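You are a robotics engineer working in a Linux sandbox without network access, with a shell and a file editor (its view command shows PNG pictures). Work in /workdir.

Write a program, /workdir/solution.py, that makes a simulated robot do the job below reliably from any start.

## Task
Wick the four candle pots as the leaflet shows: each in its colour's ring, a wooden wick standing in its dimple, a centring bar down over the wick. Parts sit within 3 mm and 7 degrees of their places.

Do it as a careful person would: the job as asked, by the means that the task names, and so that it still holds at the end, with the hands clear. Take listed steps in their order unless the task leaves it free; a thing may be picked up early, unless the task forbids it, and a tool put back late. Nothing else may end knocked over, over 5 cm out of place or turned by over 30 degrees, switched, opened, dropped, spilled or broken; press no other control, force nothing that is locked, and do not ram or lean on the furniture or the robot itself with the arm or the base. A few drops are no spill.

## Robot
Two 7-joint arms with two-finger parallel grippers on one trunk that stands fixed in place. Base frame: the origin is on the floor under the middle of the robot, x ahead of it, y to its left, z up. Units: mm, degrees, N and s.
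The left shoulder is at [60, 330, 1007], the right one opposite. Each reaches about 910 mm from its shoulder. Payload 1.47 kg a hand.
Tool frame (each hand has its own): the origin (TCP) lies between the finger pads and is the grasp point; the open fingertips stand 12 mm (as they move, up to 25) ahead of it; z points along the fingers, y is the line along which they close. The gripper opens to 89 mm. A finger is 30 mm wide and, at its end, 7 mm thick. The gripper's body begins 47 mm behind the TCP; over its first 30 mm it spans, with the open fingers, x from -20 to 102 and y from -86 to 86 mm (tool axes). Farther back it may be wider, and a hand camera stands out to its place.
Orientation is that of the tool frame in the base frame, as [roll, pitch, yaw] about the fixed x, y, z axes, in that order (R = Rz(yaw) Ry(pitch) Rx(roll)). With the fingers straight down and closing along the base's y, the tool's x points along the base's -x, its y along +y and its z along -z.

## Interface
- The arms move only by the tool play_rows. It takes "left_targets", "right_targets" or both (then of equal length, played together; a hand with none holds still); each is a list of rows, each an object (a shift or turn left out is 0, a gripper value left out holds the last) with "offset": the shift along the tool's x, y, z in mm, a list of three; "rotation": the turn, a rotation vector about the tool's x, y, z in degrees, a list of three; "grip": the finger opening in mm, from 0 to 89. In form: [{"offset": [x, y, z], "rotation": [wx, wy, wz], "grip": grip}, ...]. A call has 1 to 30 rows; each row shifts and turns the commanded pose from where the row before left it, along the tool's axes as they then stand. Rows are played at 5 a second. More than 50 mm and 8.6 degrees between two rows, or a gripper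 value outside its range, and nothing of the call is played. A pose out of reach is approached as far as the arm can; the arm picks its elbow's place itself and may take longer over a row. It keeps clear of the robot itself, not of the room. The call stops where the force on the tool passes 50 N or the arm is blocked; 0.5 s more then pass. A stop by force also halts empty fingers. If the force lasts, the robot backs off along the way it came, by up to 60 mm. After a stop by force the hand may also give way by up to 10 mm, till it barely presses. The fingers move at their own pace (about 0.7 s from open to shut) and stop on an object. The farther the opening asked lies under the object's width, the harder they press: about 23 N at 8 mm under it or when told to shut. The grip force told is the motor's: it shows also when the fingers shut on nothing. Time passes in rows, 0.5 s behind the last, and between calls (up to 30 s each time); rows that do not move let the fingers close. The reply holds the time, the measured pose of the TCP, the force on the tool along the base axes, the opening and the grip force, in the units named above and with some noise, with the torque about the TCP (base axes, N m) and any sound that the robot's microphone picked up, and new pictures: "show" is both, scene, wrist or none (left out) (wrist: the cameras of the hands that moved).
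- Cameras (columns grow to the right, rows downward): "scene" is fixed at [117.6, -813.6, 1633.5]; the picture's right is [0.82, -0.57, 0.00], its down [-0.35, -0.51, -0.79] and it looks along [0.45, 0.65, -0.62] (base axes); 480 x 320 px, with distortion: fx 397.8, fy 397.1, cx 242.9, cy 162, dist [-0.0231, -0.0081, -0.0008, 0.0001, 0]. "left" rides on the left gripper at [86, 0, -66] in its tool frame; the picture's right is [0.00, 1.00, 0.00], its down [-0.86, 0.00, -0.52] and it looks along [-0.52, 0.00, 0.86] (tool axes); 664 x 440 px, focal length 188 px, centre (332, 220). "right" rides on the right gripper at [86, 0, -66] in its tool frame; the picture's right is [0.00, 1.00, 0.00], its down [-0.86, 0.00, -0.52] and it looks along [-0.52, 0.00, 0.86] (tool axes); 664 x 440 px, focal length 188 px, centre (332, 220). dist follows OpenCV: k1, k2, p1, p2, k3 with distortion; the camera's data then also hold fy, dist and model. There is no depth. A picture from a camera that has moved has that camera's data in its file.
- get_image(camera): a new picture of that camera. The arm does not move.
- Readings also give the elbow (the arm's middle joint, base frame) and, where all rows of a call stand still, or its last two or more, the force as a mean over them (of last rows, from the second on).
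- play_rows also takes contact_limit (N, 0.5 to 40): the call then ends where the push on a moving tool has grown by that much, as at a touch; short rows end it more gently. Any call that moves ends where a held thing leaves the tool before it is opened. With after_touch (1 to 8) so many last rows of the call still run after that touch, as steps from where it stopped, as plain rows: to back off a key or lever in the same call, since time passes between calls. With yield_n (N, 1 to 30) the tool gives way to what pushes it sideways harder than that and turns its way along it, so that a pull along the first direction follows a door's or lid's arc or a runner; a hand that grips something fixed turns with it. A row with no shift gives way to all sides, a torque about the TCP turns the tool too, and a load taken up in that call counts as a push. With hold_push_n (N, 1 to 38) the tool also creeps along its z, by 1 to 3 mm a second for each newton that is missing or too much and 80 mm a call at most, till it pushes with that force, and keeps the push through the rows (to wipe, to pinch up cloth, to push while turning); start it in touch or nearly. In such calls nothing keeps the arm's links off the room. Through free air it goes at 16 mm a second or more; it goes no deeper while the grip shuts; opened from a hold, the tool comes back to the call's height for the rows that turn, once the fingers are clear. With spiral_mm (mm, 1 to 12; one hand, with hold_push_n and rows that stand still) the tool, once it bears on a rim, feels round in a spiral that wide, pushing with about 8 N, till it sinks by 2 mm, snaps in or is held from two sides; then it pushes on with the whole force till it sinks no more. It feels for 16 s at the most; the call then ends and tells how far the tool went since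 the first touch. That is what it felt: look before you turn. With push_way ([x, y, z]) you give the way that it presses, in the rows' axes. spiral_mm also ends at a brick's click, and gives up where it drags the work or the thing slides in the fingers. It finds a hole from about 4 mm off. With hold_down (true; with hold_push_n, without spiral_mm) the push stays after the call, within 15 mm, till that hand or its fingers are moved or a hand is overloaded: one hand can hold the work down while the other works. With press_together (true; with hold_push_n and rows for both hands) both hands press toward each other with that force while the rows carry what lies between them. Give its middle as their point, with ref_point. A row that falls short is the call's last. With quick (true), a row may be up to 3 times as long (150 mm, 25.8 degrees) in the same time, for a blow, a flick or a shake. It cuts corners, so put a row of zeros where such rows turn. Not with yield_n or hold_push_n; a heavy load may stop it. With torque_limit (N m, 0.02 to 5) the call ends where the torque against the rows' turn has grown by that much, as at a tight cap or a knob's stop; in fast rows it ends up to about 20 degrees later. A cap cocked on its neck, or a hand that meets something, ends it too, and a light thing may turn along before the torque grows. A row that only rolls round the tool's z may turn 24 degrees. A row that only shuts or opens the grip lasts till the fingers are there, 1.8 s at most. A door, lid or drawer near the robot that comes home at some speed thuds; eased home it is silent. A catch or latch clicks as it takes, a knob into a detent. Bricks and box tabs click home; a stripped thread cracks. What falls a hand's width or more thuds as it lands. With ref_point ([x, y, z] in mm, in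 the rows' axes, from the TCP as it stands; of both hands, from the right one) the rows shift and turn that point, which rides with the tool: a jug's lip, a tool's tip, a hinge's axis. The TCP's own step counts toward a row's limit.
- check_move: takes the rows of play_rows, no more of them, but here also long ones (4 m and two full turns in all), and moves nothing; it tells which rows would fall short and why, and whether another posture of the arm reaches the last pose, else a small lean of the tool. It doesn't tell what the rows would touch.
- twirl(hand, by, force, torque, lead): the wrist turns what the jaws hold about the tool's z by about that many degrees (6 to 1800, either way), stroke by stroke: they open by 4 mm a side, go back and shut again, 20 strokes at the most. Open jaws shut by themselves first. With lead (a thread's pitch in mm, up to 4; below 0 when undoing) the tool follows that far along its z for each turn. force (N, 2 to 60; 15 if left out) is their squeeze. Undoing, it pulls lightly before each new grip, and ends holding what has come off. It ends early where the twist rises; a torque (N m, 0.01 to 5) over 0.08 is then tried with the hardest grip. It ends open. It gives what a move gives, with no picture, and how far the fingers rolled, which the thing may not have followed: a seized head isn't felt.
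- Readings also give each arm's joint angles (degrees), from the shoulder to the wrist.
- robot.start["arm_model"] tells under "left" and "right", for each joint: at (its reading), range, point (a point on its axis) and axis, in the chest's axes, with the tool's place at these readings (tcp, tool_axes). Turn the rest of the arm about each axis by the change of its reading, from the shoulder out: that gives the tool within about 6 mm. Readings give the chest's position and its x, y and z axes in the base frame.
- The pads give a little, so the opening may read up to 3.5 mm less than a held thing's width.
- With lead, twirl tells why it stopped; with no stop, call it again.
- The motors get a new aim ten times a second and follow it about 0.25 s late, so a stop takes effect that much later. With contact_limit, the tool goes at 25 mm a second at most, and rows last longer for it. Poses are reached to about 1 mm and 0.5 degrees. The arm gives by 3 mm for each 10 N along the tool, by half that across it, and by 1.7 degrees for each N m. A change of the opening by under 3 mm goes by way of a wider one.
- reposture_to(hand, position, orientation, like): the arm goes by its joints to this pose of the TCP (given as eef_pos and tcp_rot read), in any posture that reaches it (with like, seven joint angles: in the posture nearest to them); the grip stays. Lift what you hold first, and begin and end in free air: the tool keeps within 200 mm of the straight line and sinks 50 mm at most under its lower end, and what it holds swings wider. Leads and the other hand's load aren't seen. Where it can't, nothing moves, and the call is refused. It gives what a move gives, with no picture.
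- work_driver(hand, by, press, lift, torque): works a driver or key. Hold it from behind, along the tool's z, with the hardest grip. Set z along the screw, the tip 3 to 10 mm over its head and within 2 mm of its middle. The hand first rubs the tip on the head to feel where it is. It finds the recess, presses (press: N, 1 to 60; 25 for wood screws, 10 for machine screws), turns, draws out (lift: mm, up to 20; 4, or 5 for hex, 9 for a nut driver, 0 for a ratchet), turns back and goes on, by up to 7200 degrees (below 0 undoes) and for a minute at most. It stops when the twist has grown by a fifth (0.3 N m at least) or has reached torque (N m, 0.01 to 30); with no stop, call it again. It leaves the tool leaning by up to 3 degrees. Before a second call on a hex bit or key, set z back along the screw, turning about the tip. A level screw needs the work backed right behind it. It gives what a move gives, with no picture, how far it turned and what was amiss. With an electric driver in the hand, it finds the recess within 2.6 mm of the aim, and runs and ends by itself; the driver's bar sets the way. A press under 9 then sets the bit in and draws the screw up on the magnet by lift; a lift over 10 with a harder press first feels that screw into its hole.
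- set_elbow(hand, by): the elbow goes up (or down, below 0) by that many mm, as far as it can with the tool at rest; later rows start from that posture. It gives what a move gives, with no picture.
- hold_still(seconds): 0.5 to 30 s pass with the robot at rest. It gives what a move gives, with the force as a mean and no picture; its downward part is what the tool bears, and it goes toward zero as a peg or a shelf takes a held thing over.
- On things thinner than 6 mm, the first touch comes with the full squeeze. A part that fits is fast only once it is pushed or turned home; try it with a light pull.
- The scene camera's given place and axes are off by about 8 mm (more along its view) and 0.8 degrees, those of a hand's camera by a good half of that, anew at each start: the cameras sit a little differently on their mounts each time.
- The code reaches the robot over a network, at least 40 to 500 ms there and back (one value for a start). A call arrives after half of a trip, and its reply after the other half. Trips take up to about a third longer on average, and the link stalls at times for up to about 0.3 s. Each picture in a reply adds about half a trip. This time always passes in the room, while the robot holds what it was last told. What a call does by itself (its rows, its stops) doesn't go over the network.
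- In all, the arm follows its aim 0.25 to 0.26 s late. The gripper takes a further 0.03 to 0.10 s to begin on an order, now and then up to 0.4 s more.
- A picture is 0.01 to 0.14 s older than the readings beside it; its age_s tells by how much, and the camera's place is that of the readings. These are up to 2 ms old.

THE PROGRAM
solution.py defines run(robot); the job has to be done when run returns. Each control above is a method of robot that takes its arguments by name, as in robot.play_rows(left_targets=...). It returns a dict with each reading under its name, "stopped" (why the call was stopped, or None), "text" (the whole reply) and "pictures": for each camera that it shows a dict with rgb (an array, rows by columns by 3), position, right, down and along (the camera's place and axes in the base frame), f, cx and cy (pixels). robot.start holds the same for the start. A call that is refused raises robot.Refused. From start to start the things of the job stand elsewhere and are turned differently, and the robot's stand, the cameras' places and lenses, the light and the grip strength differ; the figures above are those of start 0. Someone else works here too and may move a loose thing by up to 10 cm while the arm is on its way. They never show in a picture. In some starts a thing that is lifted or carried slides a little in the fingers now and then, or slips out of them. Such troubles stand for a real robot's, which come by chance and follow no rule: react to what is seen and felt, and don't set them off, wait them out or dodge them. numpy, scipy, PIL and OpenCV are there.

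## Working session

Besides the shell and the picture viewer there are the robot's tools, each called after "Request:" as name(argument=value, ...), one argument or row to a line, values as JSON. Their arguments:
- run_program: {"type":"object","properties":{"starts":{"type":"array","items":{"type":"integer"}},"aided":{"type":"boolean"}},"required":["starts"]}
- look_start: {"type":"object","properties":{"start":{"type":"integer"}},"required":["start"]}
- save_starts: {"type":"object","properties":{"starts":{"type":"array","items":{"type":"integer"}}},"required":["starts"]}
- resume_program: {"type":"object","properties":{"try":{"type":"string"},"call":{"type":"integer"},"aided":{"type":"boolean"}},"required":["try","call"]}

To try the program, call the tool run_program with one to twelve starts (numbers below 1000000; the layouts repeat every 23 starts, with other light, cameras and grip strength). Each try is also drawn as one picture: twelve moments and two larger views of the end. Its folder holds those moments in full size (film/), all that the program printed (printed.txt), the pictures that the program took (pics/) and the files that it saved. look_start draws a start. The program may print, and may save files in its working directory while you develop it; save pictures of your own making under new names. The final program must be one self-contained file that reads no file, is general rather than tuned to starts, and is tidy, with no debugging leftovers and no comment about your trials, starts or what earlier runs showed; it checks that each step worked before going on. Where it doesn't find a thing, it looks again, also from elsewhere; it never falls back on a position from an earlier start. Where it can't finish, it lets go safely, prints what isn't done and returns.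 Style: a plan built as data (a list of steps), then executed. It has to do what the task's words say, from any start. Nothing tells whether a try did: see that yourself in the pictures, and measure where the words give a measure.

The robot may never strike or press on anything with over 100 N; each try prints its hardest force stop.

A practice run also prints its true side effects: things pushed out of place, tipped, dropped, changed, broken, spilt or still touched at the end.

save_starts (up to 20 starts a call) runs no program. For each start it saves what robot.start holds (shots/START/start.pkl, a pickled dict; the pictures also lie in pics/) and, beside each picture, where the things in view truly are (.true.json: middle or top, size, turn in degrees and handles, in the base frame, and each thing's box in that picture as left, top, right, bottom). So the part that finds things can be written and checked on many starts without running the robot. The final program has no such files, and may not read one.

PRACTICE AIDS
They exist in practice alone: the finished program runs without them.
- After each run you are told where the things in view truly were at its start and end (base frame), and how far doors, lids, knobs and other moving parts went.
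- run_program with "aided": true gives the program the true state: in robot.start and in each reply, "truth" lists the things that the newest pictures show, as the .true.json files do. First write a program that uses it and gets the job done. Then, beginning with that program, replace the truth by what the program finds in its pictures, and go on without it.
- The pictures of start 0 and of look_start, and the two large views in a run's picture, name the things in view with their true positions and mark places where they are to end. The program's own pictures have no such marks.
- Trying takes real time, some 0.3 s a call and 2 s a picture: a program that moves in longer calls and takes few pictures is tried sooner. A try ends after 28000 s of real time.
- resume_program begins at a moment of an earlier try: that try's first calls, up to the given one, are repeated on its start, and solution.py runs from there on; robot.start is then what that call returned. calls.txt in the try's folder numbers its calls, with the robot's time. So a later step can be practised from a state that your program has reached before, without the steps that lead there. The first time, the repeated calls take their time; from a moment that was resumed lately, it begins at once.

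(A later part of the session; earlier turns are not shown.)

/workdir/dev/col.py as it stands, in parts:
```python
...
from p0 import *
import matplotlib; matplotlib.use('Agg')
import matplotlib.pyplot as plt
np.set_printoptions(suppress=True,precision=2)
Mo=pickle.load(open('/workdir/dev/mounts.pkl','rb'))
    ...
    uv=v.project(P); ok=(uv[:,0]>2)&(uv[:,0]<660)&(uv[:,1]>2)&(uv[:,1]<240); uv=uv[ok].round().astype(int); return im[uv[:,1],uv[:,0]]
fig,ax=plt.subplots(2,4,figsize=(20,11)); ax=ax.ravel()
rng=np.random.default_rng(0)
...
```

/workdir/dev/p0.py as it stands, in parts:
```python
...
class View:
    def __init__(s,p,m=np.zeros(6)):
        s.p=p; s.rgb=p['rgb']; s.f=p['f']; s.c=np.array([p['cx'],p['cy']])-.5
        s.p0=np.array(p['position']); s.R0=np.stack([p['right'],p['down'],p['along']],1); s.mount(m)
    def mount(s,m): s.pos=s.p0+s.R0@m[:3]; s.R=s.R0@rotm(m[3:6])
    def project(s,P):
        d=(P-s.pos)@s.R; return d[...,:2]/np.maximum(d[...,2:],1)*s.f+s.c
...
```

View /workdir/m.png

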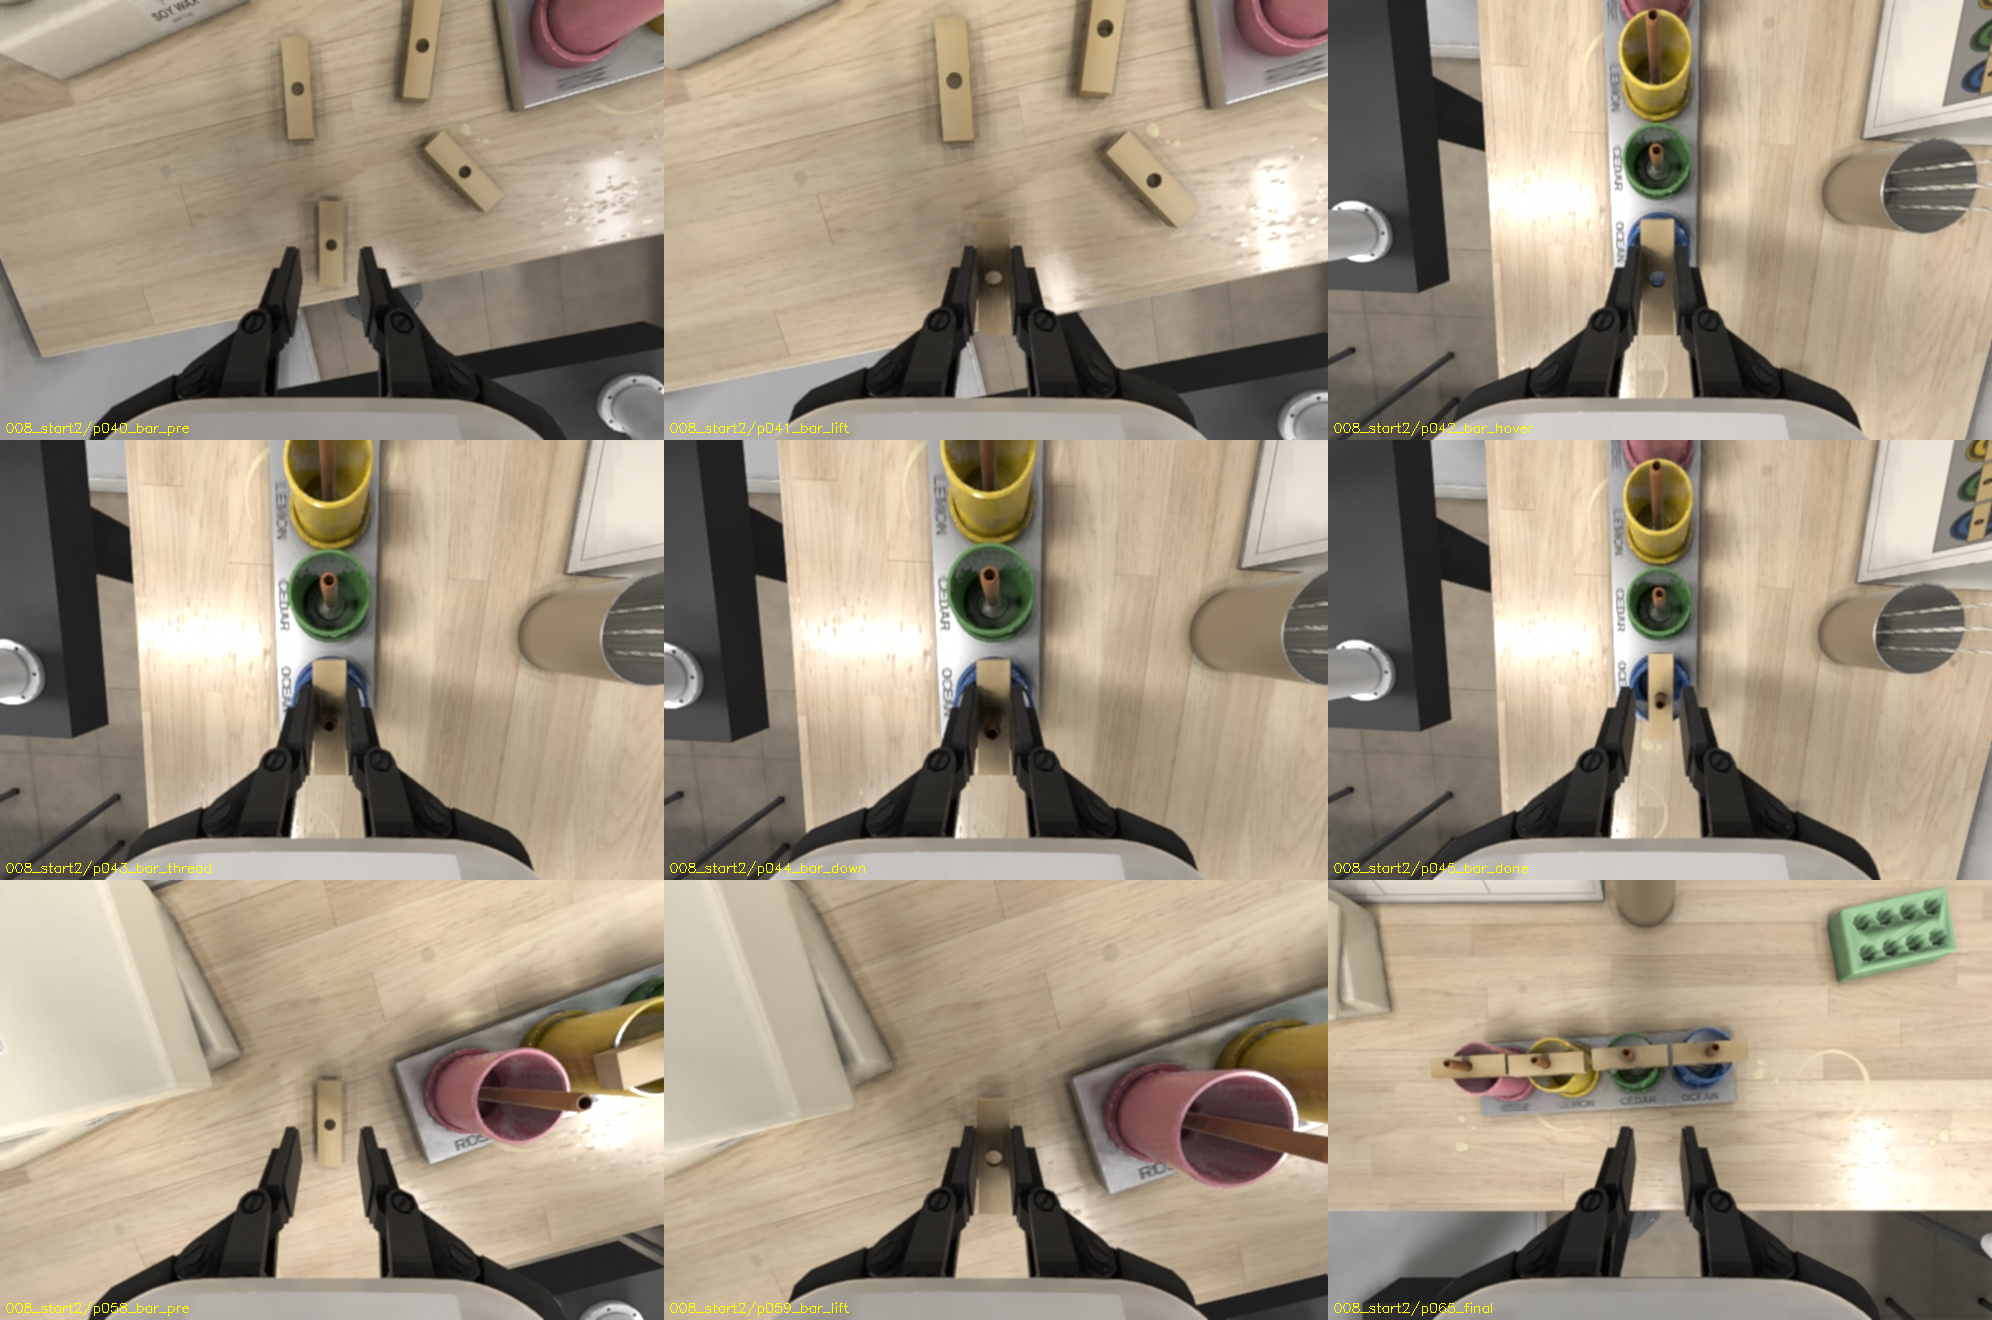

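```bash
cd /workdir && python - <<'E'
s=open('dev/col.py').read()
s=s.replace("import matplotlib; matplotlib.use('Agg')\nimport matplotlib.pyplot as plt\n","")
s=s.replace("fig,ax=plt.subplots(2,4,figsize=(20,11)); ax=ax.ravel()","ax=[np.full((500,380,3),255,'u1') for i in range(8)]")
s=s[:s.index("    cols=")]+'''    cols={'table':(0,0,0),'pink candle pot':(255,0,255),'yellow candle pot':(0,200,200),'green candle pot':(0,120,0),'blue candle pot':(255,0,0),'wooden wick':(0,0,255),'centring bar':(0,140,255),'decoration mould':(0,255,0)}
    for g in np.arange(-1,1.6,.5):
        cv2.line(ax[n],(int((g+1)*200),0),(int((g+1)*200),500),(200,200,200)); cv2.line(ax[n],(0,int((1.6-g)*200)),(500,int((1.6-g)*200)),(200,200,200))
    for k,x in C.items():
        x=np.vstack(x)
        for a,b,_ in x: cv2.circle(ax[n],(int((a+1)*200),int((1.6-b)*200)),0,cols.get(k,(255,255,0)),-1)
        if k in('centring bar','wooden wick'): print(d[-7:],k,np.percentile(x,[10,50,90],axis=0).T.ravel())
cv2.imwrite('/workdir/m.png',np.vstack([np.hstack(ax[:4]),np.hstack(ax[4:])]))
'''
open('dev/col.py','w').write(s)
E
python dev/col.py
```

```text
[176. 163. 140.][165. 157. 131.][170. 158. 135.][154. 144. 124.][185. 171. 146.][181. 166. 143.][156. 145. 124.][181. 168. 142.]_start0 centring bar [ 0.    0.02  0.03  0.06  0.1   0.12 -0.08  0.01  0.07]
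_start0 wooden wick [ 0.25  0.28  0.29  0.19  0.26  0.29 -0.89 -0.78 -0.72]
[187. 169. 143.][172. 160. 134.][191. 173. 146.][173. 158. 136.][216. 198. 167.][203. 183. 156.][192. 174. 148.][183. 166. 139.]start12 wooden wick [ 0.19  0.25  0.31  0.14  0.22  0.29 -1.13 -0.73 -0.61]
start12 centring bar [ 0.01  0.02  0.04  0.06  0.1   0.12 -0.14 -0.01  0.05]
[185. 169. 142.][162. 152. 125.][189. 173. 145.][163. 150. 127.][189. 174. 146.][199. 181. 152.][176. 161. 136.][185. 169. 139.]start15 centring bar [ 0.    0.02  0.03  0.06  0.09  0.12 -0.07  0.02  0.09]
start15 wooden wick [ 0.2   0.24  0.29  0.12  0.22  0.27 -0.84 -0.7  -0.56]
_start2 centring bar [ 0.    0.02  0.03  0.06  0.09  0.11 -0.07  0.02  0.1 ]
_start2 wooden wick [ 0.18  0.24  0.28  0.17  0.23  0.26 -0.88 -0.75 -0.52]
start21 wooden wick [ 0.2   0.27  0.29  0.13  0.24  0.29 -0.87 -0.77 -0.71]
start21 centring bar [ 0.    0.02  0.04  0.05  0.09  0.12 -0.07  0.01  0.07]
_start5 wooden wick [ 0.17  0.25  0.28  0.08  0.22  0.28 -0.81 -0.69 -0.57]
_start5 centring bar [ 0.    0.02  0.03  0.06  0.09  0.11 -0.06  0.03  0.1 ]
_start7 centring bar [-0.    0.02  0.04  0.06  0.09  0.12 -0.09 -0.    0.07]
_start7 wooden wick [ 0.21  0.27  0.28  0.18  0.25  0.27 -0.91 -0.79 -0.66]
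```

View /workdir/m.png

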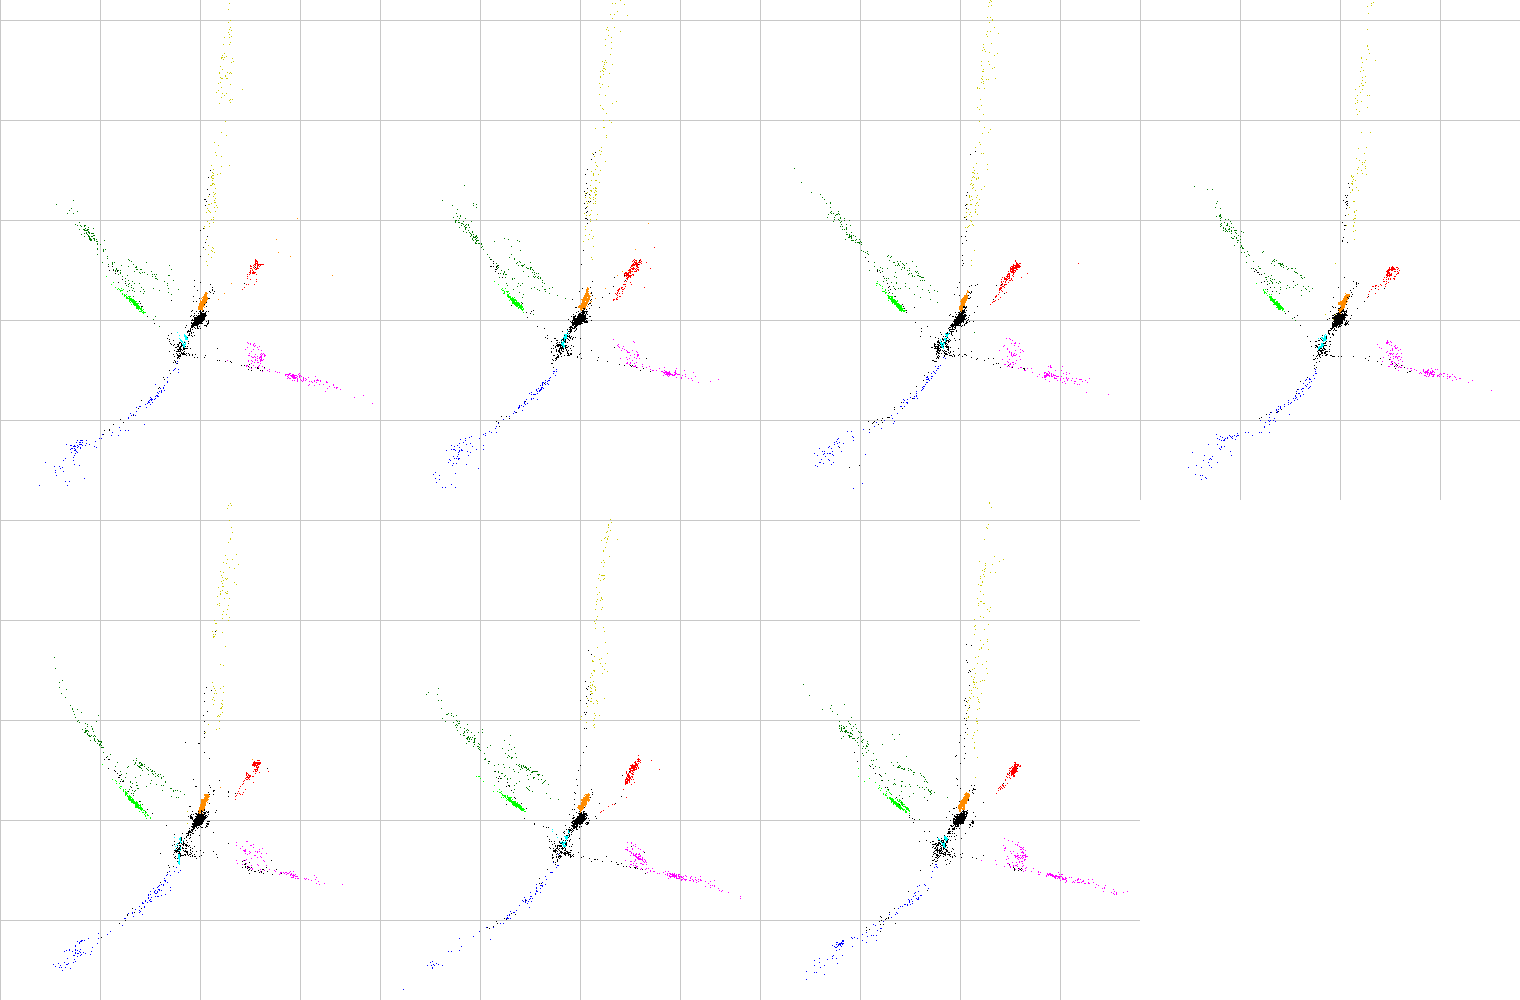

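```bash
cd /workdir && head -c 1500 runs/008_start12/printed.txt; echo; for s in 2 5 7 15 21; do sed -n 2p runs/008_start$s/printed.txt | cut -c1-200; done; python - <<'E'
import pickle,numpy as np,json,glob
for s in range(23):
    st=pickle.load(open(f'shots/{s}/start.pkl','rb'))
    T=json.load(open(glob.glob(f'shots/{s}/pics/*scene*.true.json')[0]))
    T=T if isinstance(T,list) else T.get('things',T)
    sl=[(t['centre'],t['yaw']) for t in T if 'slab' in t['name']]
    print(s,st['left_eef_pos'],st['left_elbow'],st['left_joint angles'][:4],st['right_eef_pos'],sl[:1])
print(st['arm_model']['left'])
print([t for t in T if 'slab' in t['name'] or 'tin' in t['name']])
E
```

```text
 go l 1.6 [ 230.  200. 1350.] err [-0.3 -0.5  0.6] [-0.1 -0.2 -0. ] F [-0.4, -0.8, 0.6] w 88.8 0.0 str 605  ['the left forearm leant on something, up to 6 N']
[47.8, 389.0, 1296.4] [66.0, -21.2, -13.7, 64.9, -7.1, 135.3, -132.0]
 go r 4.7 [ 500. -300. 1170.] err [ 0.8 -0.7  0.1] [0.  0.3 0. ] F [-0.3, -0.4, -0.1] w 88.6 0.1 str 547  
 go r 8.1 [ 540. -470. 1100.] err [-0.7  1.  -0.4] [-0.  -0.3 -0. ] F [-0.3, -0.2, -0.6] w 88.6 0.1 str 416  
 go r 10.0 [ 660. -420. 1080.] err [ 0.5  0.8 -0.4] [-0. -0. -0.] F [0.1, 0.0, 0.2] w 88.6 0.1 str 475  
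 go r 12.4 [ 540. -200. 1090.] err [ 0.6 -1.3  0.4] [ 0.1 -0.1  0.2] F [-0.2, 0.4, -0.6] w 88.6 0.0 str 407  
 go r 15.2 [ 600. -150. 1050.] err [-0.5 -0.1  0.4] [-0.1  0.1 -0.1] F [-0.6, 0.0, 0.6] w 88.6 0.0 str 552  
 go r 18.1 [ 640. -180. 1050.] err [-0.6 -0.4 -0.4] [-0.1  0.1  0. ] F [0.0, 0.5, 0.2] w 88.6 0.0 str 405  
 go r 21.0 [ 600. -180. 1050.] err [0.9 0.  0.7] [ 0.1  0.1 -0.2] F [0.1, 0.5, 0.0] w 88.6 0.0 str 512  
 go r 23.6 [ 550.   30. 1080.] err [-1.4  0.6 -1.6] [-0.1 -0.3  0.2] F [0.4, -0.6, 0.6] w 88.6 0.1 str 492  
 go r 25.3 [ 640.   60. 1060.] err [ 0.8 -0.4  1. ] [ 0.1  0.2 -0.3] F [0.9, 0.0, 0.6] w 88.6 0.0 str 519  
== pot 0 [699.0, -395.0, 935.0] -121.0
  lean 25 pick 10 10.0 place 10 6.0
 go r 29.4 [ 687.2 -397.1 1040. ] err [ 1.5 -0.1  0.9] [-0.1  0.3  0.1] F [0.2, -0.9, 0.1] w 88.6 0.0 str 514  
 go r 31.4 [ 687.2 -397.1 1002.2] err [ 0.1 -0.   0.8] [-0.  -0.5  0.1] F [0.6, 0.8, -0.1] w 69.8 0.1 str 498  
 
[6.0, 341.3, 1299.1] [18.8, -20.6, 9.2, 65.2, 4.5, 134.8, -149.5]
[43.8, 384.5, 1296.9] [60.9, -20.9, -11.5, 65.4, -5.9, 134.7, -134.0]
[8.5, 348.3, 1298.9] [26.1, -20.4, 5.6, 65.4, 2.7, 134.6, -146.7]
[16.5, 358.8, 1299.1] [34.8, -20.3, 1.1, 65.2, 0.5, 134.7, -143.9]
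[15.1, 358.5, 1301.7] [34.9, -20.2, 1.3, 65.3, 0.5, 134.6, -143.6]
0 [341.6, 191.7, 1188.4] [-20.4, 355.8, 1294.5] [20.8, -26.5, 3.5, 105.2] [375.5, -110.7, 1223.9] []
1 [357.9, 158.7, 1238.2] [46.4, 367.3, 1299.0] [51.8, -17.3, -15.7, 87.8] [303.4, -102.6, 1251.9] []
2 [339.8, 195.3, 1147.9] [-38.6, 351.8, 1288.5] [16.1, -30.0, 6.4, 114.6] [377.4, -104.0, 1158.6] []
3 [354.0, 167.2, 1183.7] [9.4, 373.0, 1297.4] [36.3, -22.9, -5.2, 103.3] [352.3, -171.0, 1179.1] []
4 [342.4, 190.1, 1171.9] [-25.5, 358.6, 1294.3] [19.6, -27.5, 4.5, 108.8] [366.0, -140.0, 1234.2] []
5 [361.7, 149.8, 1241.7] [62.6, 370.7, 1300.5] [60.5, -16.2, -21.8, 85.5] [373.0, -119.3, 1172.9] []
6 [367.0, 136.9, 1219.4] [65.2, 374.9, 1302.1] [65.4, -16.9, -24.8, 89.9] [371.1, -124.8, 1181.3] []
7 [341.3, 192.1, 1170.9] [-23.1, 364.0, 1292.3] [24.0, -27.8, 1.4, 109.3] [357.2, -160.1, 1168.8] []
8 [352.9, 170.1, 1152.7] [-5.3, 372.7, 1294.8] [31.8, -25.3, -2.3, 110.5] [370.2, -127.9, 1203.2] []
9 [372.1, 122.4, 1159.6] [36.5, 363.7, 1301.9] [44.9, -17.5, -8.8, 102.8] [373.8, -116.7, 1181.9] []
10 [341.2, 192.1, 1149.6] [-30.0, 366.5, 1288.8] [24.3, -29.2, 1.2, 114.0] [366.3, -138.8, 1186.0] []
11 [354.6, 166.3, 1190.2] [17.5, 374.6, 1297.6] [38.8, -22.4, -6.9, 101.6] [367.0, -136.6, 1252.6] []
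12 [363.5, 145.8, 1218.2] [60.5, 383.5, 1300.6] [66.1, -18.8, -25.3, 91.5] [351.6, -172.3, 1164.9] []
13 [371.1, 125.6, 1188.3] [64.7, 381.5, 1303.8] [67.7, -18.2, -26.1, 96.3] [366.8, -137.0, 1216.4] []
14 [343.6, 187.9, 1211.3] [0.4, 371.0, 1296.6] [32.7, -24.0, -4.0, 99.2] [351.1, -173.5, 1197.8] []
15 [358.4, 158.0, 1168.5] [7.7, 365.4, 1296.9] [33.4, -22.3, -2.5, 105.5] [346.6, -182.2, 1171.6] []
16 [351.6, 172.4, 1231.6] [28.7, 370.7, 1300.3] [42.5, -19.8, -9.8, 91.7] [364.7, -142.9, 1216.9] []
17 [366.4, 138.5, 1196.9] [43.1, 367.7, 1300.2] [49.1, -17.7, -12.8, 96.2] [369.9, -127.6, 1240.3] []
18 [359.2, 156.0, 1220.4] [47.3, 379.7, 1299.8] [56.4, -19.2, -18.7, 92.4] [365.9, -588.4, 1149.2] []
19 [360.0, 154.4, 1161.1] [9.5, 367.4, 1294.6] [34.8, -22.3, -3.3, 106.7] [301.5, -108.9, 1257.7] []
20 [366.1, 139.4, 1161.3] [27.2, 371.5, 1302.1] [44.4, -20.1, -9.4, 104.7] [372.7, -120.2, 1207.8] []
21 [339.6, 194.9, 1230.5] [6.9, 372.7, 1297.8] [33.4, -23.3, -4.9, 95.0] [356.8, -161.7, 1150.9] []
22 [372.6, 121.0, 1176.5] [60.5, 377.9, 1302.7] [64.3, -17.8, -23.5, 98.6] [363.2, -146.7, 1208.1] []
{'at': [64.33, -17.82, -23.53, 98.58, -7.09, 97.79, -139.16], 'range': [[-175.0, 175.0], [-116.0, 118.0], [-175.0, 175.0], [-3.0, 181.0], [-175.0, 175.0], [-95.0, 178.0], [-175.0, 175.0]], 'point': [[60.0, 330.0, 0.0], [60.0, 330.0, 0.0], [21.2, 410.8, 278.9], [59.9, 378.6, 293.7], [315.0, 170.7, 416.3], [315.0, 170.7, 416.3], [372.4, 121.0, 319.2]], 'axis': [[0.0, 0.0, -1.0], [0.9013, 0.4331, 0.0], [0.1326, -0.2759, -0.952], [0.6617, 0.7397, -0.1222], [-0.7495, 0.6481, -0.1354], [0.6541, 0.7564, 0.0001], [0.0, -0.0001, 1.0]], 'slides': [False, False, False, False, False, False, False], 'tcp': [372.4, 121.0, 169.4], 'tool_axes': [[-1.0, 0.0002, 0.0], [0.0002, 1.0, 0.0001], [0.0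, 0.0001, -1.0]]}
[]
```

```bash
cd /workdir && python - <<'E'
import sys; sys.path.insert(0,'dev')
from p0 import *
Mo=pickle.load(open('dev/mounts.pkl','rb'))
def crop(f,P,r=40,s=7):
    d='/workdir/'+f.rsplit('/',1)[0]; v=View(pickle.load(open(glob.glob(f)[0],'rb')),Mo[d]); u=v.project(np.array(P,float))
    M=np.array([[1/s,0,u[0]-r],[0,1/s,u[1]-r]]); return cv2.warpAffine(v.rgb[:,:,::-1],M,(2*r*s,2*r*s),flags=cv2.WARP_INVERSE_MAP|cv2.INTER_CUBIC)
p=pickle.load(open('runs/008_start15/p065_final.pkl','rb')); b=[t for t in p['truth'] if 'bar' in t['name']]; print([(t['centre'],t['tilt']) for t in b])
c=max(b,key=lambda t:t['centre'][1])['centre']
ims=[crop('runs/008_start15/p065*',c,42,5),crop('runs/008_start15/p064*',c,70,3)]
p=pickle.load(open('runs/008_start15/p029_wick_pre.pkl','rb')); w=[t for t in p['truth'] if t['name']=='wooden wick' and t['centre'][0]<620]; print([t['centre'] for t in w])
ims+=[crop('runs/008_start15/p029*',w[-1]['centre'],42,5)]
p=pickle.load(open('runs/008_start2/p041_bar_lift.pkl','rb'))
ims+=[crop('runs/008_start2/p041*',[577,54,917],70,3)]
ims2=[crop('runs/008_start2/p003*',[573,-105,930],42,5),crop('runs/008_start2/p004*',[718,-388,930],70,3),crop('runs/008_start2/p003*',[680,-280,930],70,3),crop('runs/008_start2/p004*',[667,172,917],42,5)]
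cv2.imwrite('m.png',np.vstack([np.hstack(ims),np.hstack(ims2)]))
E
```

```text
[([725.0, -187.0, 974.0], 0), ([733.0, -266.0, 974.0], 0), ([726.0, -26.0, 979.0], 180), ([718.0, -108.0, 974.0], 0)]
[[532.0, -99.0, 946.0], [581.0, -78.0, 946.0], [564.0, -168.0, 946.0]]
```

View /workdir/m.png

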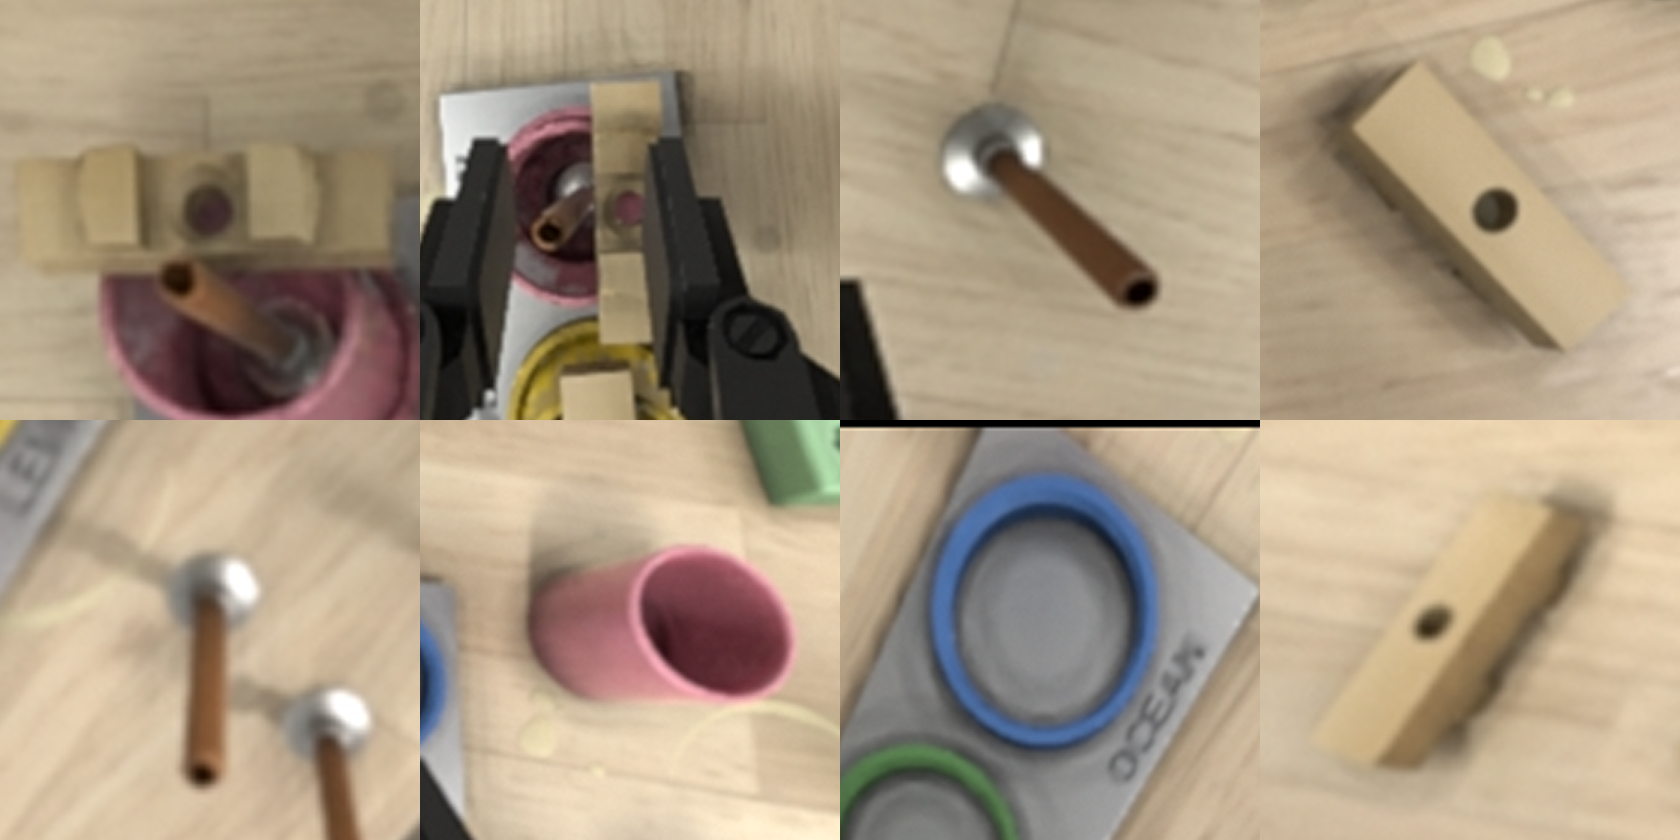

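```bash
cd /workdir && cat > dev/see.py <<'E'
import cv2
import numpy as np
from scipy.optimize import least_squares
from scipy.spatial.transform import Rotation

TABLE = 910.0
X, Y, UP = np.eye(3)
COLOURS = ("pink", "yellow", "green", "blue")
HUES = COLOURS + ("wick", "bar", "wood")


def rot(vector):
    return Rotation.from_rotvec(np.radians(vector)).as_matrix()


def rotvec(matrix):
    return np.degrees(Rotation.from_matrix(matrix).as_rotvec())


def unit(heading):
    return rot(UP * heading)[:, 0]


def ramp(x, low, high):
    return np.clip((x - low) / (high - low), 0, 1)


def grid(*axes):
    return np.stack(np.meshgrid(*axes, indexing="ij"), -1).reshape(-1, len(axes)).astype(float)


def fingertip(opening):
    return np.interp(opening, [0, 8, 20, 40, 60, 75, 89], [24.6, 25.1, 25.4, 24.2, 21.3, 17.3, 12.2])


def finger_boxes(opening):
    t, h = fingertip(opening), opening / 2
    boxes = [(15, h, h + 7, t - 42, t), (10, h + 7, h + 13, t - 42, t - 16), (16, h, h + 17, t - 56, t - 41),
             (14, h + 17, h + 31, t - 68, t - 56), (10, h + 31, h + 45, t - 80, t - 66)]
    return [((-x, x), (side * y0, side * y1), (z0, z1)) for x, y0, y1, z0, z1 in boxes for side in (1, -1)]


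class View:
    def __init__(self, picture, tcp, axes, opening):
        self.rgb, self.f = picture["rgb"], picture["f"]
        self.centre = np.array([picture["cx"], picture["cy"]]) - 0.5
        self.given = np.array(picture["position"]), np.stack([picture[k] for k in ("right", "down", "along")], 1)
        self.hand = tcp, axes, opening
        self.mount(np.zeros(6))

    def mount(self, error):
        position, axes = self.given
        self.position, self.axes = position + axes @ error[:3], axes @ rot(error[3:6])

    def project(self, points):
        d = (points - self.position) @ self.axes
        return d[..., :2] / np.maximum(d[..., 2:], 1) * self.f + self.centre

    def on_table(self, pixels, z=TABLE):
        d = np.c_[(pixels - self.centre) / self.f, np.ones(len(pixels))] @ self.axes.T
        return self.position + d * (z - self.position[2]) / d[:, 2:]

    def chroma(self):
        light = np.log(cv2.GaussianBlur(self.rgb.astype("f"), (0, 0), 0.7) + 8)
        return light[..., :2] - light[..., 1:]

    def unhidden(self):
        free = np.zeros(self.rgb.shape[:2], "u1")
        free[3:345, 3:-3] = 1
        tcp, axes, opening = self.hand
        for box in finger_boxes(opening):
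            outline = self.project(tcp + grid(*box) @ axes.T)
            cv2.fillConvexPoly(free, cv2.convexHull(outline.round().astype("i")), 0)
        return cv2.erode(free, np.ones((5, 5))).astype("f")

    def analyse(self, wood):
        a, b = np.moveaxis(self.chroma() - wood, -1, 0)
        self.free = self.unhidden()
        self.hues = np.stack([
            ramp(a, 0.06, 0.16) * ramp(-b, 0.0, 0.06),
            ramp(b, 0.2, 0.34) * ramp(0.4 * b - a, -0.03, 0.03) * ramp(a, -0.16, -0.08),
            ramp(-a, 0.08, 0.16) * ramp(b, 0.0, 0.1),
            ramp(-b, 0.2, 0.3) * ramp(-a, 0.08, 0.14),
            ramp(a, 0.07, 0.16) * ramp(b, 0.02, 0.1) * ramp(a - 0.4 * b, 0.0, 0.06),
            ramp(b, 0.02, 0.07) * ramp(-b, -0.3, -0.22) * ramp(-abs(a - 0.25 * b), -0.08, -0.04),
            ramp(-np.hypot(a, b), -0.09, -0.05)]).astype("f") * self.free
        image = cv2.GaussianBlur(self.rgb.astype("f"), (0, 0), 0.8)
        level = cv2.GaussianBlur(image.mean(-1), (0, 0), 4) + 25
        channels = image @ np.array([[0.33, 1.5, 0], [0.33, -1.5, 2], [0.33, 0, -2]], "f")
        gx, gy = (cv2.Scharr(channels, -1, *d, scale=1 / 32) / level[..., None] for d in ((1, 0), (0, 1)))
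        direction = np.stack([(gx * gx - gy * gy).sum(-1), 2 * (gx * gy).sum(-1)], -1)
        strength = np.sqrt(np.linalg.norm(direction, axis=-1)) + 1e-6
        ridge = (strength / cv2.dilate(strength, np.ones((3, 3)))) ** 2 * strength / (strength + 0.03)
        self.edges = np.dstack([direction * (ridge * self.free / strength ** 2)[..., None], self.free]).astype("f")
        self.soft_edges = cv2.GaussianBlur(self.edges, (0, 0), 1.5)
        return self


class Shape:
    def __init__(self):
        self.rows, self.skin, self.hue = [], np.zeros((0, 3)), []

    def circle(self, radius, z, face, wall, weight=1.0, at=0.0):
        count = int(np.clip(1.5 * radius, 12, 36))
        for angle in np.arange(count) * 360 / count:
            out = unit(angle)
            self.rows.append([*(out * radius + UP * z + at), *np.cross(UP, out) * weight * 2 * np.pi * radius / count,
                              *UP * face, *(out * wall if wall else UP * face), 1])

    def line(self, start, end, face, other, crease=1, weight=1.0, pitch=6.0):
        count = int(np.ceil(np.linalg.norm(end - start) / pitch))
        for k in np.arange(count) + 0.5:
            self.rows.append([*(start + (end - start) * k / count), *(end - start) * weight / count, *face, *other, crease])

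    def tube(self, radius, z0, z1, weight=1.0, facets=12):
        for angle in np.arange(facets) * 360 / facets:
            out = unit(angle) * radius * 1.01
            self.line(out + UP * z0, out + UP * z1, unit(angle - 180 / facets), unit(angle + 180 / facets), 0, weight, 9)

    def box(self, middle, half, weight=1.0, pitch=6.0):
        for along, p, q in ((X, Y, UP), (Y, X, UP), (UP, X, Y)):
            for i, j in grid([-1, 1], [-1, 1]):
                corner = middle + (i * p + j * q) * half
                low = q is UP and j < 0
                self.line(corner - along * half, corner + along * half, i * p, j * q, 1, weight * (0.4 if low else 1), pitch)

    def paint(self, hue, points):
        self.skin = np.vstack([self.skin, points])
        self.hue += [HUES.index(hue)] * len(points)

    def finish(self):
        self.point, self.tangent, self.face, self.other, crease = np.split(np.array(self.rows, "f"), [3, 6, 9, 12], 1)
        self.crease = crease[:, 0] > 0
        return self

    def colour_score(self, places, turns, views):
        points = places[:, None] + self.skin @ turns.transpose(0, 2, 1)
        seen, total = 0, 0
        for view in views:
            u, v = np.moveaxis(view.project(points).round().astype(int), -1, 0)
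            u, v = u.clip(0, view.free.shape[1] - 1), v.clip(0, view.free.shape[0] - 1)
            total = total + view.hues[self.hue, v, u].sum(1)
            seen = seen + view.free[v, u].sum(1)
        return total / np.maximum(seen, 0.5 * len(self.hue))

    def edge_score(self, places, turns, views, soft=False):
        seen, total = 0, 0
        for view in views:
            turn = (view.axes.T @ turns).astype("f")
            shift = ((places - view.position) @ view.axes).astype("f")
            eye = -np.einsum("ni,nij->nj", shift, turn)
            front, back = (eye @ n.T > (n * self.point).sum(1) for n in (self.face, self.other))
            shown = np.where(self.crease, front | back, front ^ back)
            use = shown.any(0)
            x, y, z = np.moveaxis(turn @ self.point[use].T + shift[..., None], 1, 0)
            tx, ty, tz = np.moveaxis(turn @ self.tangent[use].T, 1, 0)
            z = np.maximum(z, 1)
            x, y = x / z, y / z
            dx, dy = tx - x * tz, ty - y * tz
            length = np.hypot(dx, dy) + 1e-6
            found = cv2.remap(view.soft_edges if soft else view.edges, (x * view.f + view.centre[0]).astype("f"),
                              (y * view.f + view.centre[1]).astype("f"), cv2.INTER_LINEAR)
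            weight = shown[:, use] * view.f / z
            total = total + (weight * (found[..., 0] * (dy * dy - dx * dx) - 2 * found[..., 1] * dx * dy) / length).sum(1)
            seen = seen + (weight * length * found[..., 2]).sum(1)
        return total / (seen + 15)

    def fit(self, place, turn, views, shift, spin=(0, 0, 0), frame=np.eye(3), pivot=np.zeros(3), stiff=0.0):
        span = np.r_[shift, spin].astype(float)
        centre = place + turn @ pivot
        random = np.random.default_rng(0)

        def poses(steps):
            turns = rot(steps[:, 3:] @ frame.T) @ turn
            return centre + steps[:, :3] @ frame.T - turns @ pivot, turns

        def scores(steps, soft):
            places, turns = poses(steps)
            return (self.edge_score(places, turns, views, soft) + 0.25 * self.colour_score(places, turns, views)
                    - stiff * ((steps / np.maximum(span, 1e-9)) ** 2).sum(1))

        cell = np.minimum(span, [2.5, 2.5, 2.5, 5, 5, 5])
        count = int(np.clip(6 * np.prod(np.maximum(span / [1.5, 1.5, 1.5, 4, 4, 4], 1)), 200, 3000))
        steps = np.vstack([np.zeros(6), random.uniform(-1, 1, (count, 6)) * span])
        for stage in range(10):
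            value = scores(steps, stage < 2)
            best = steps[np.argsort(-value)[:12 if stage < 4 else 6]]
            noise = random.normal(size=(25 * (1 + np.count_nonzero(span) // 2), len(best), 6)) * cell * 0.6 * 0.7 ** stage
            steps = np.vstack([best, (best + noise).reshape(-1, 6).clip(-span, span)])
        places, turns = poses(best[:1])
        return places[0], turns[0], self.edge_score(places, turns, views)[0], self.colour_score(places, turns, views)[0]


def round_points(radius, z, count=12):
    return np.array([unit(360 * k / count) * radius + UP * z for k in range(count)])


def pot_shape(colour):
    shape = Shape()
    shape.circle(27.8, 49.7, 1, 1)
    shape.circle(24.5, 49.7, 1, 0)
    shape.circle(27.3, 1, -1, 1, 0.3)
    shape.tube(27.6, 10, 49, 0.5, 24)
    shape.paint(colour, np.vstack([round_points(25, 48), round_points(22, 25, 8)]))
    return shape.finish()


def wick_shape():
    shape = Shape()
    shape.circle(12, 1, 1, 1)
    shape.circle(4.2, 71, 1, 1, 2)
    shape.circle(2.5, 72, 1, 0, 2)
    shape.tube(4.2, 10, 70)
    shape.paint("wick", np.outer(np.arange(14, 66, 5), UP))
    return shape.finish()


def bar_shape():
    shape = Shape()
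    shape.box(UP * 9.5, np.array([37, 10, 4.5]))
    shape.circle(5.2, 14, 1, 0, 2)
    shape.paint("bar", grid([-33, -25, -17, -10, 10, 17, 25, 33], [-6, 6], [12]))
    return shape.finish()


def ring_shape(colour):
    shape = Shape()
    shape.circle(34.3, 21, 1, 1)
    shape.circle(29, 18, 1, 0, 0.5)
    shape.paint(colour, round_points(32, 20, 24))
    return shape.finish()


def rack_shape(colours):
    shape = Shape()
    for k, colour in enumerate(colours):
        at = X * 80 * (k - 1.5)
        shape.circle(34.3, 21, 1, 1, at=at)
        shape.circle(29, 18, 1, 0, 0.5, at=at)
        shape.paint(colour, round_points(32, 20) + at)
    return shape.finish()
E
cat > dev/load.py <<'E'
import sys; sys.path.insert(0,'/workdir/dev')
import pickle, glob, time
from see import *
np.set_printoptions(suppress=True,precision=2,linewidth=160)
Mo=pickle.load(open('/workdir/dev/mounts.pkl','rb'))
def raw(f):
    p=pickle.load(open(f,'rb')); r=p['reading']; h=p['hand']
    v=View(p,np.array(r[h+'_eef_pos']),Rotation.from_euler('xyz',r[h+'_tcp_rot'],degrees=True).as_matrix(),r[h+'_gripper_width']); v.p=p; v.file=f
    return v
W={}
def wood(d):
    if d not in W:
        V=[raw(f) for f in sorted(glob.glob(d+'/p*survey.pkl'))]
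        W[d]=np.median([np.median(v.chroma()[:240].reshape(-1,2),0) for v in V],0)
    return W[d]
def load(d,pat):
    V=[raw(f) for f in sorted(glob.glob(d+'/p*%s.pkl'%pat))]
    for v in V: v.mount(Mo[d]); v.analyse(wood(d))
    return V
def draw(v,shape,p,R,r=60,s=3,at=None):
    u=v.project(p if at is None else at); M=np.array([[1/s,0,u[0]-r],[0,1/s,u[1]-r]]); im=cv2.warpAffine(v.rgb[:,:,::-1],M,(2*r*s,2*r*s),flags=cv2.WARP_INVERSE_MAP|cv2.INTER_CUBIC)
    eye=(v.position-p)@R; a,b=[((eye-shape.point)*n).sum(1)>0 for n in(shape.face,shape.other)]; sh=np.where(shape.crease,a|b,a^b)
    for q in v.project(p+shape.point[sh]@R.T): cv2.circle(im,tuple((((q-u+r)*s)).round().astype(int).tolist()),1,(255,255,0),-1)
    return im
def tile(ims,cols,out='/workdir/m.png'):
    while len(ims)%cols: ims.append(ims[0]*0)
    cv2.imwrite(out,np.vstack([np.hstack(ims[i:i+cols]) for i in range(0,len(ims),cols)]))
E
cat > dev/t1.py <<'E'
from load import *
d='/workdir/runs/008_start15'
V=load(d,'survey'); v=V[6]; print(wood(d))
cols=np.array([(255,0,255),(0,255,255),(0,255,0),(255,0,0),(0,0,255),(0,128,255),(60,60,60)],'f')
ims=[]
for v in (V[6],load(d,'041_bar_pre')[0],load(d,'047_bar_pre')[0]):
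    ims+=[(v.rgb[:,:,::-1]*(0.5+.5*v.free[...,None])).astype('u1'),np.einsum('khw,kc->hwc',v.hues,cols).clip(0,255).astype('u1'),cv2.cvtColor((np.linalg.norm(v.edges[...,:2],axis=-1)*255).astype('u1'),cv2.COLOR_GRAY2BGR)]
tile(ims,3)
E
cd dev && python t1.py
```

```text
[0.07 0.16]
```

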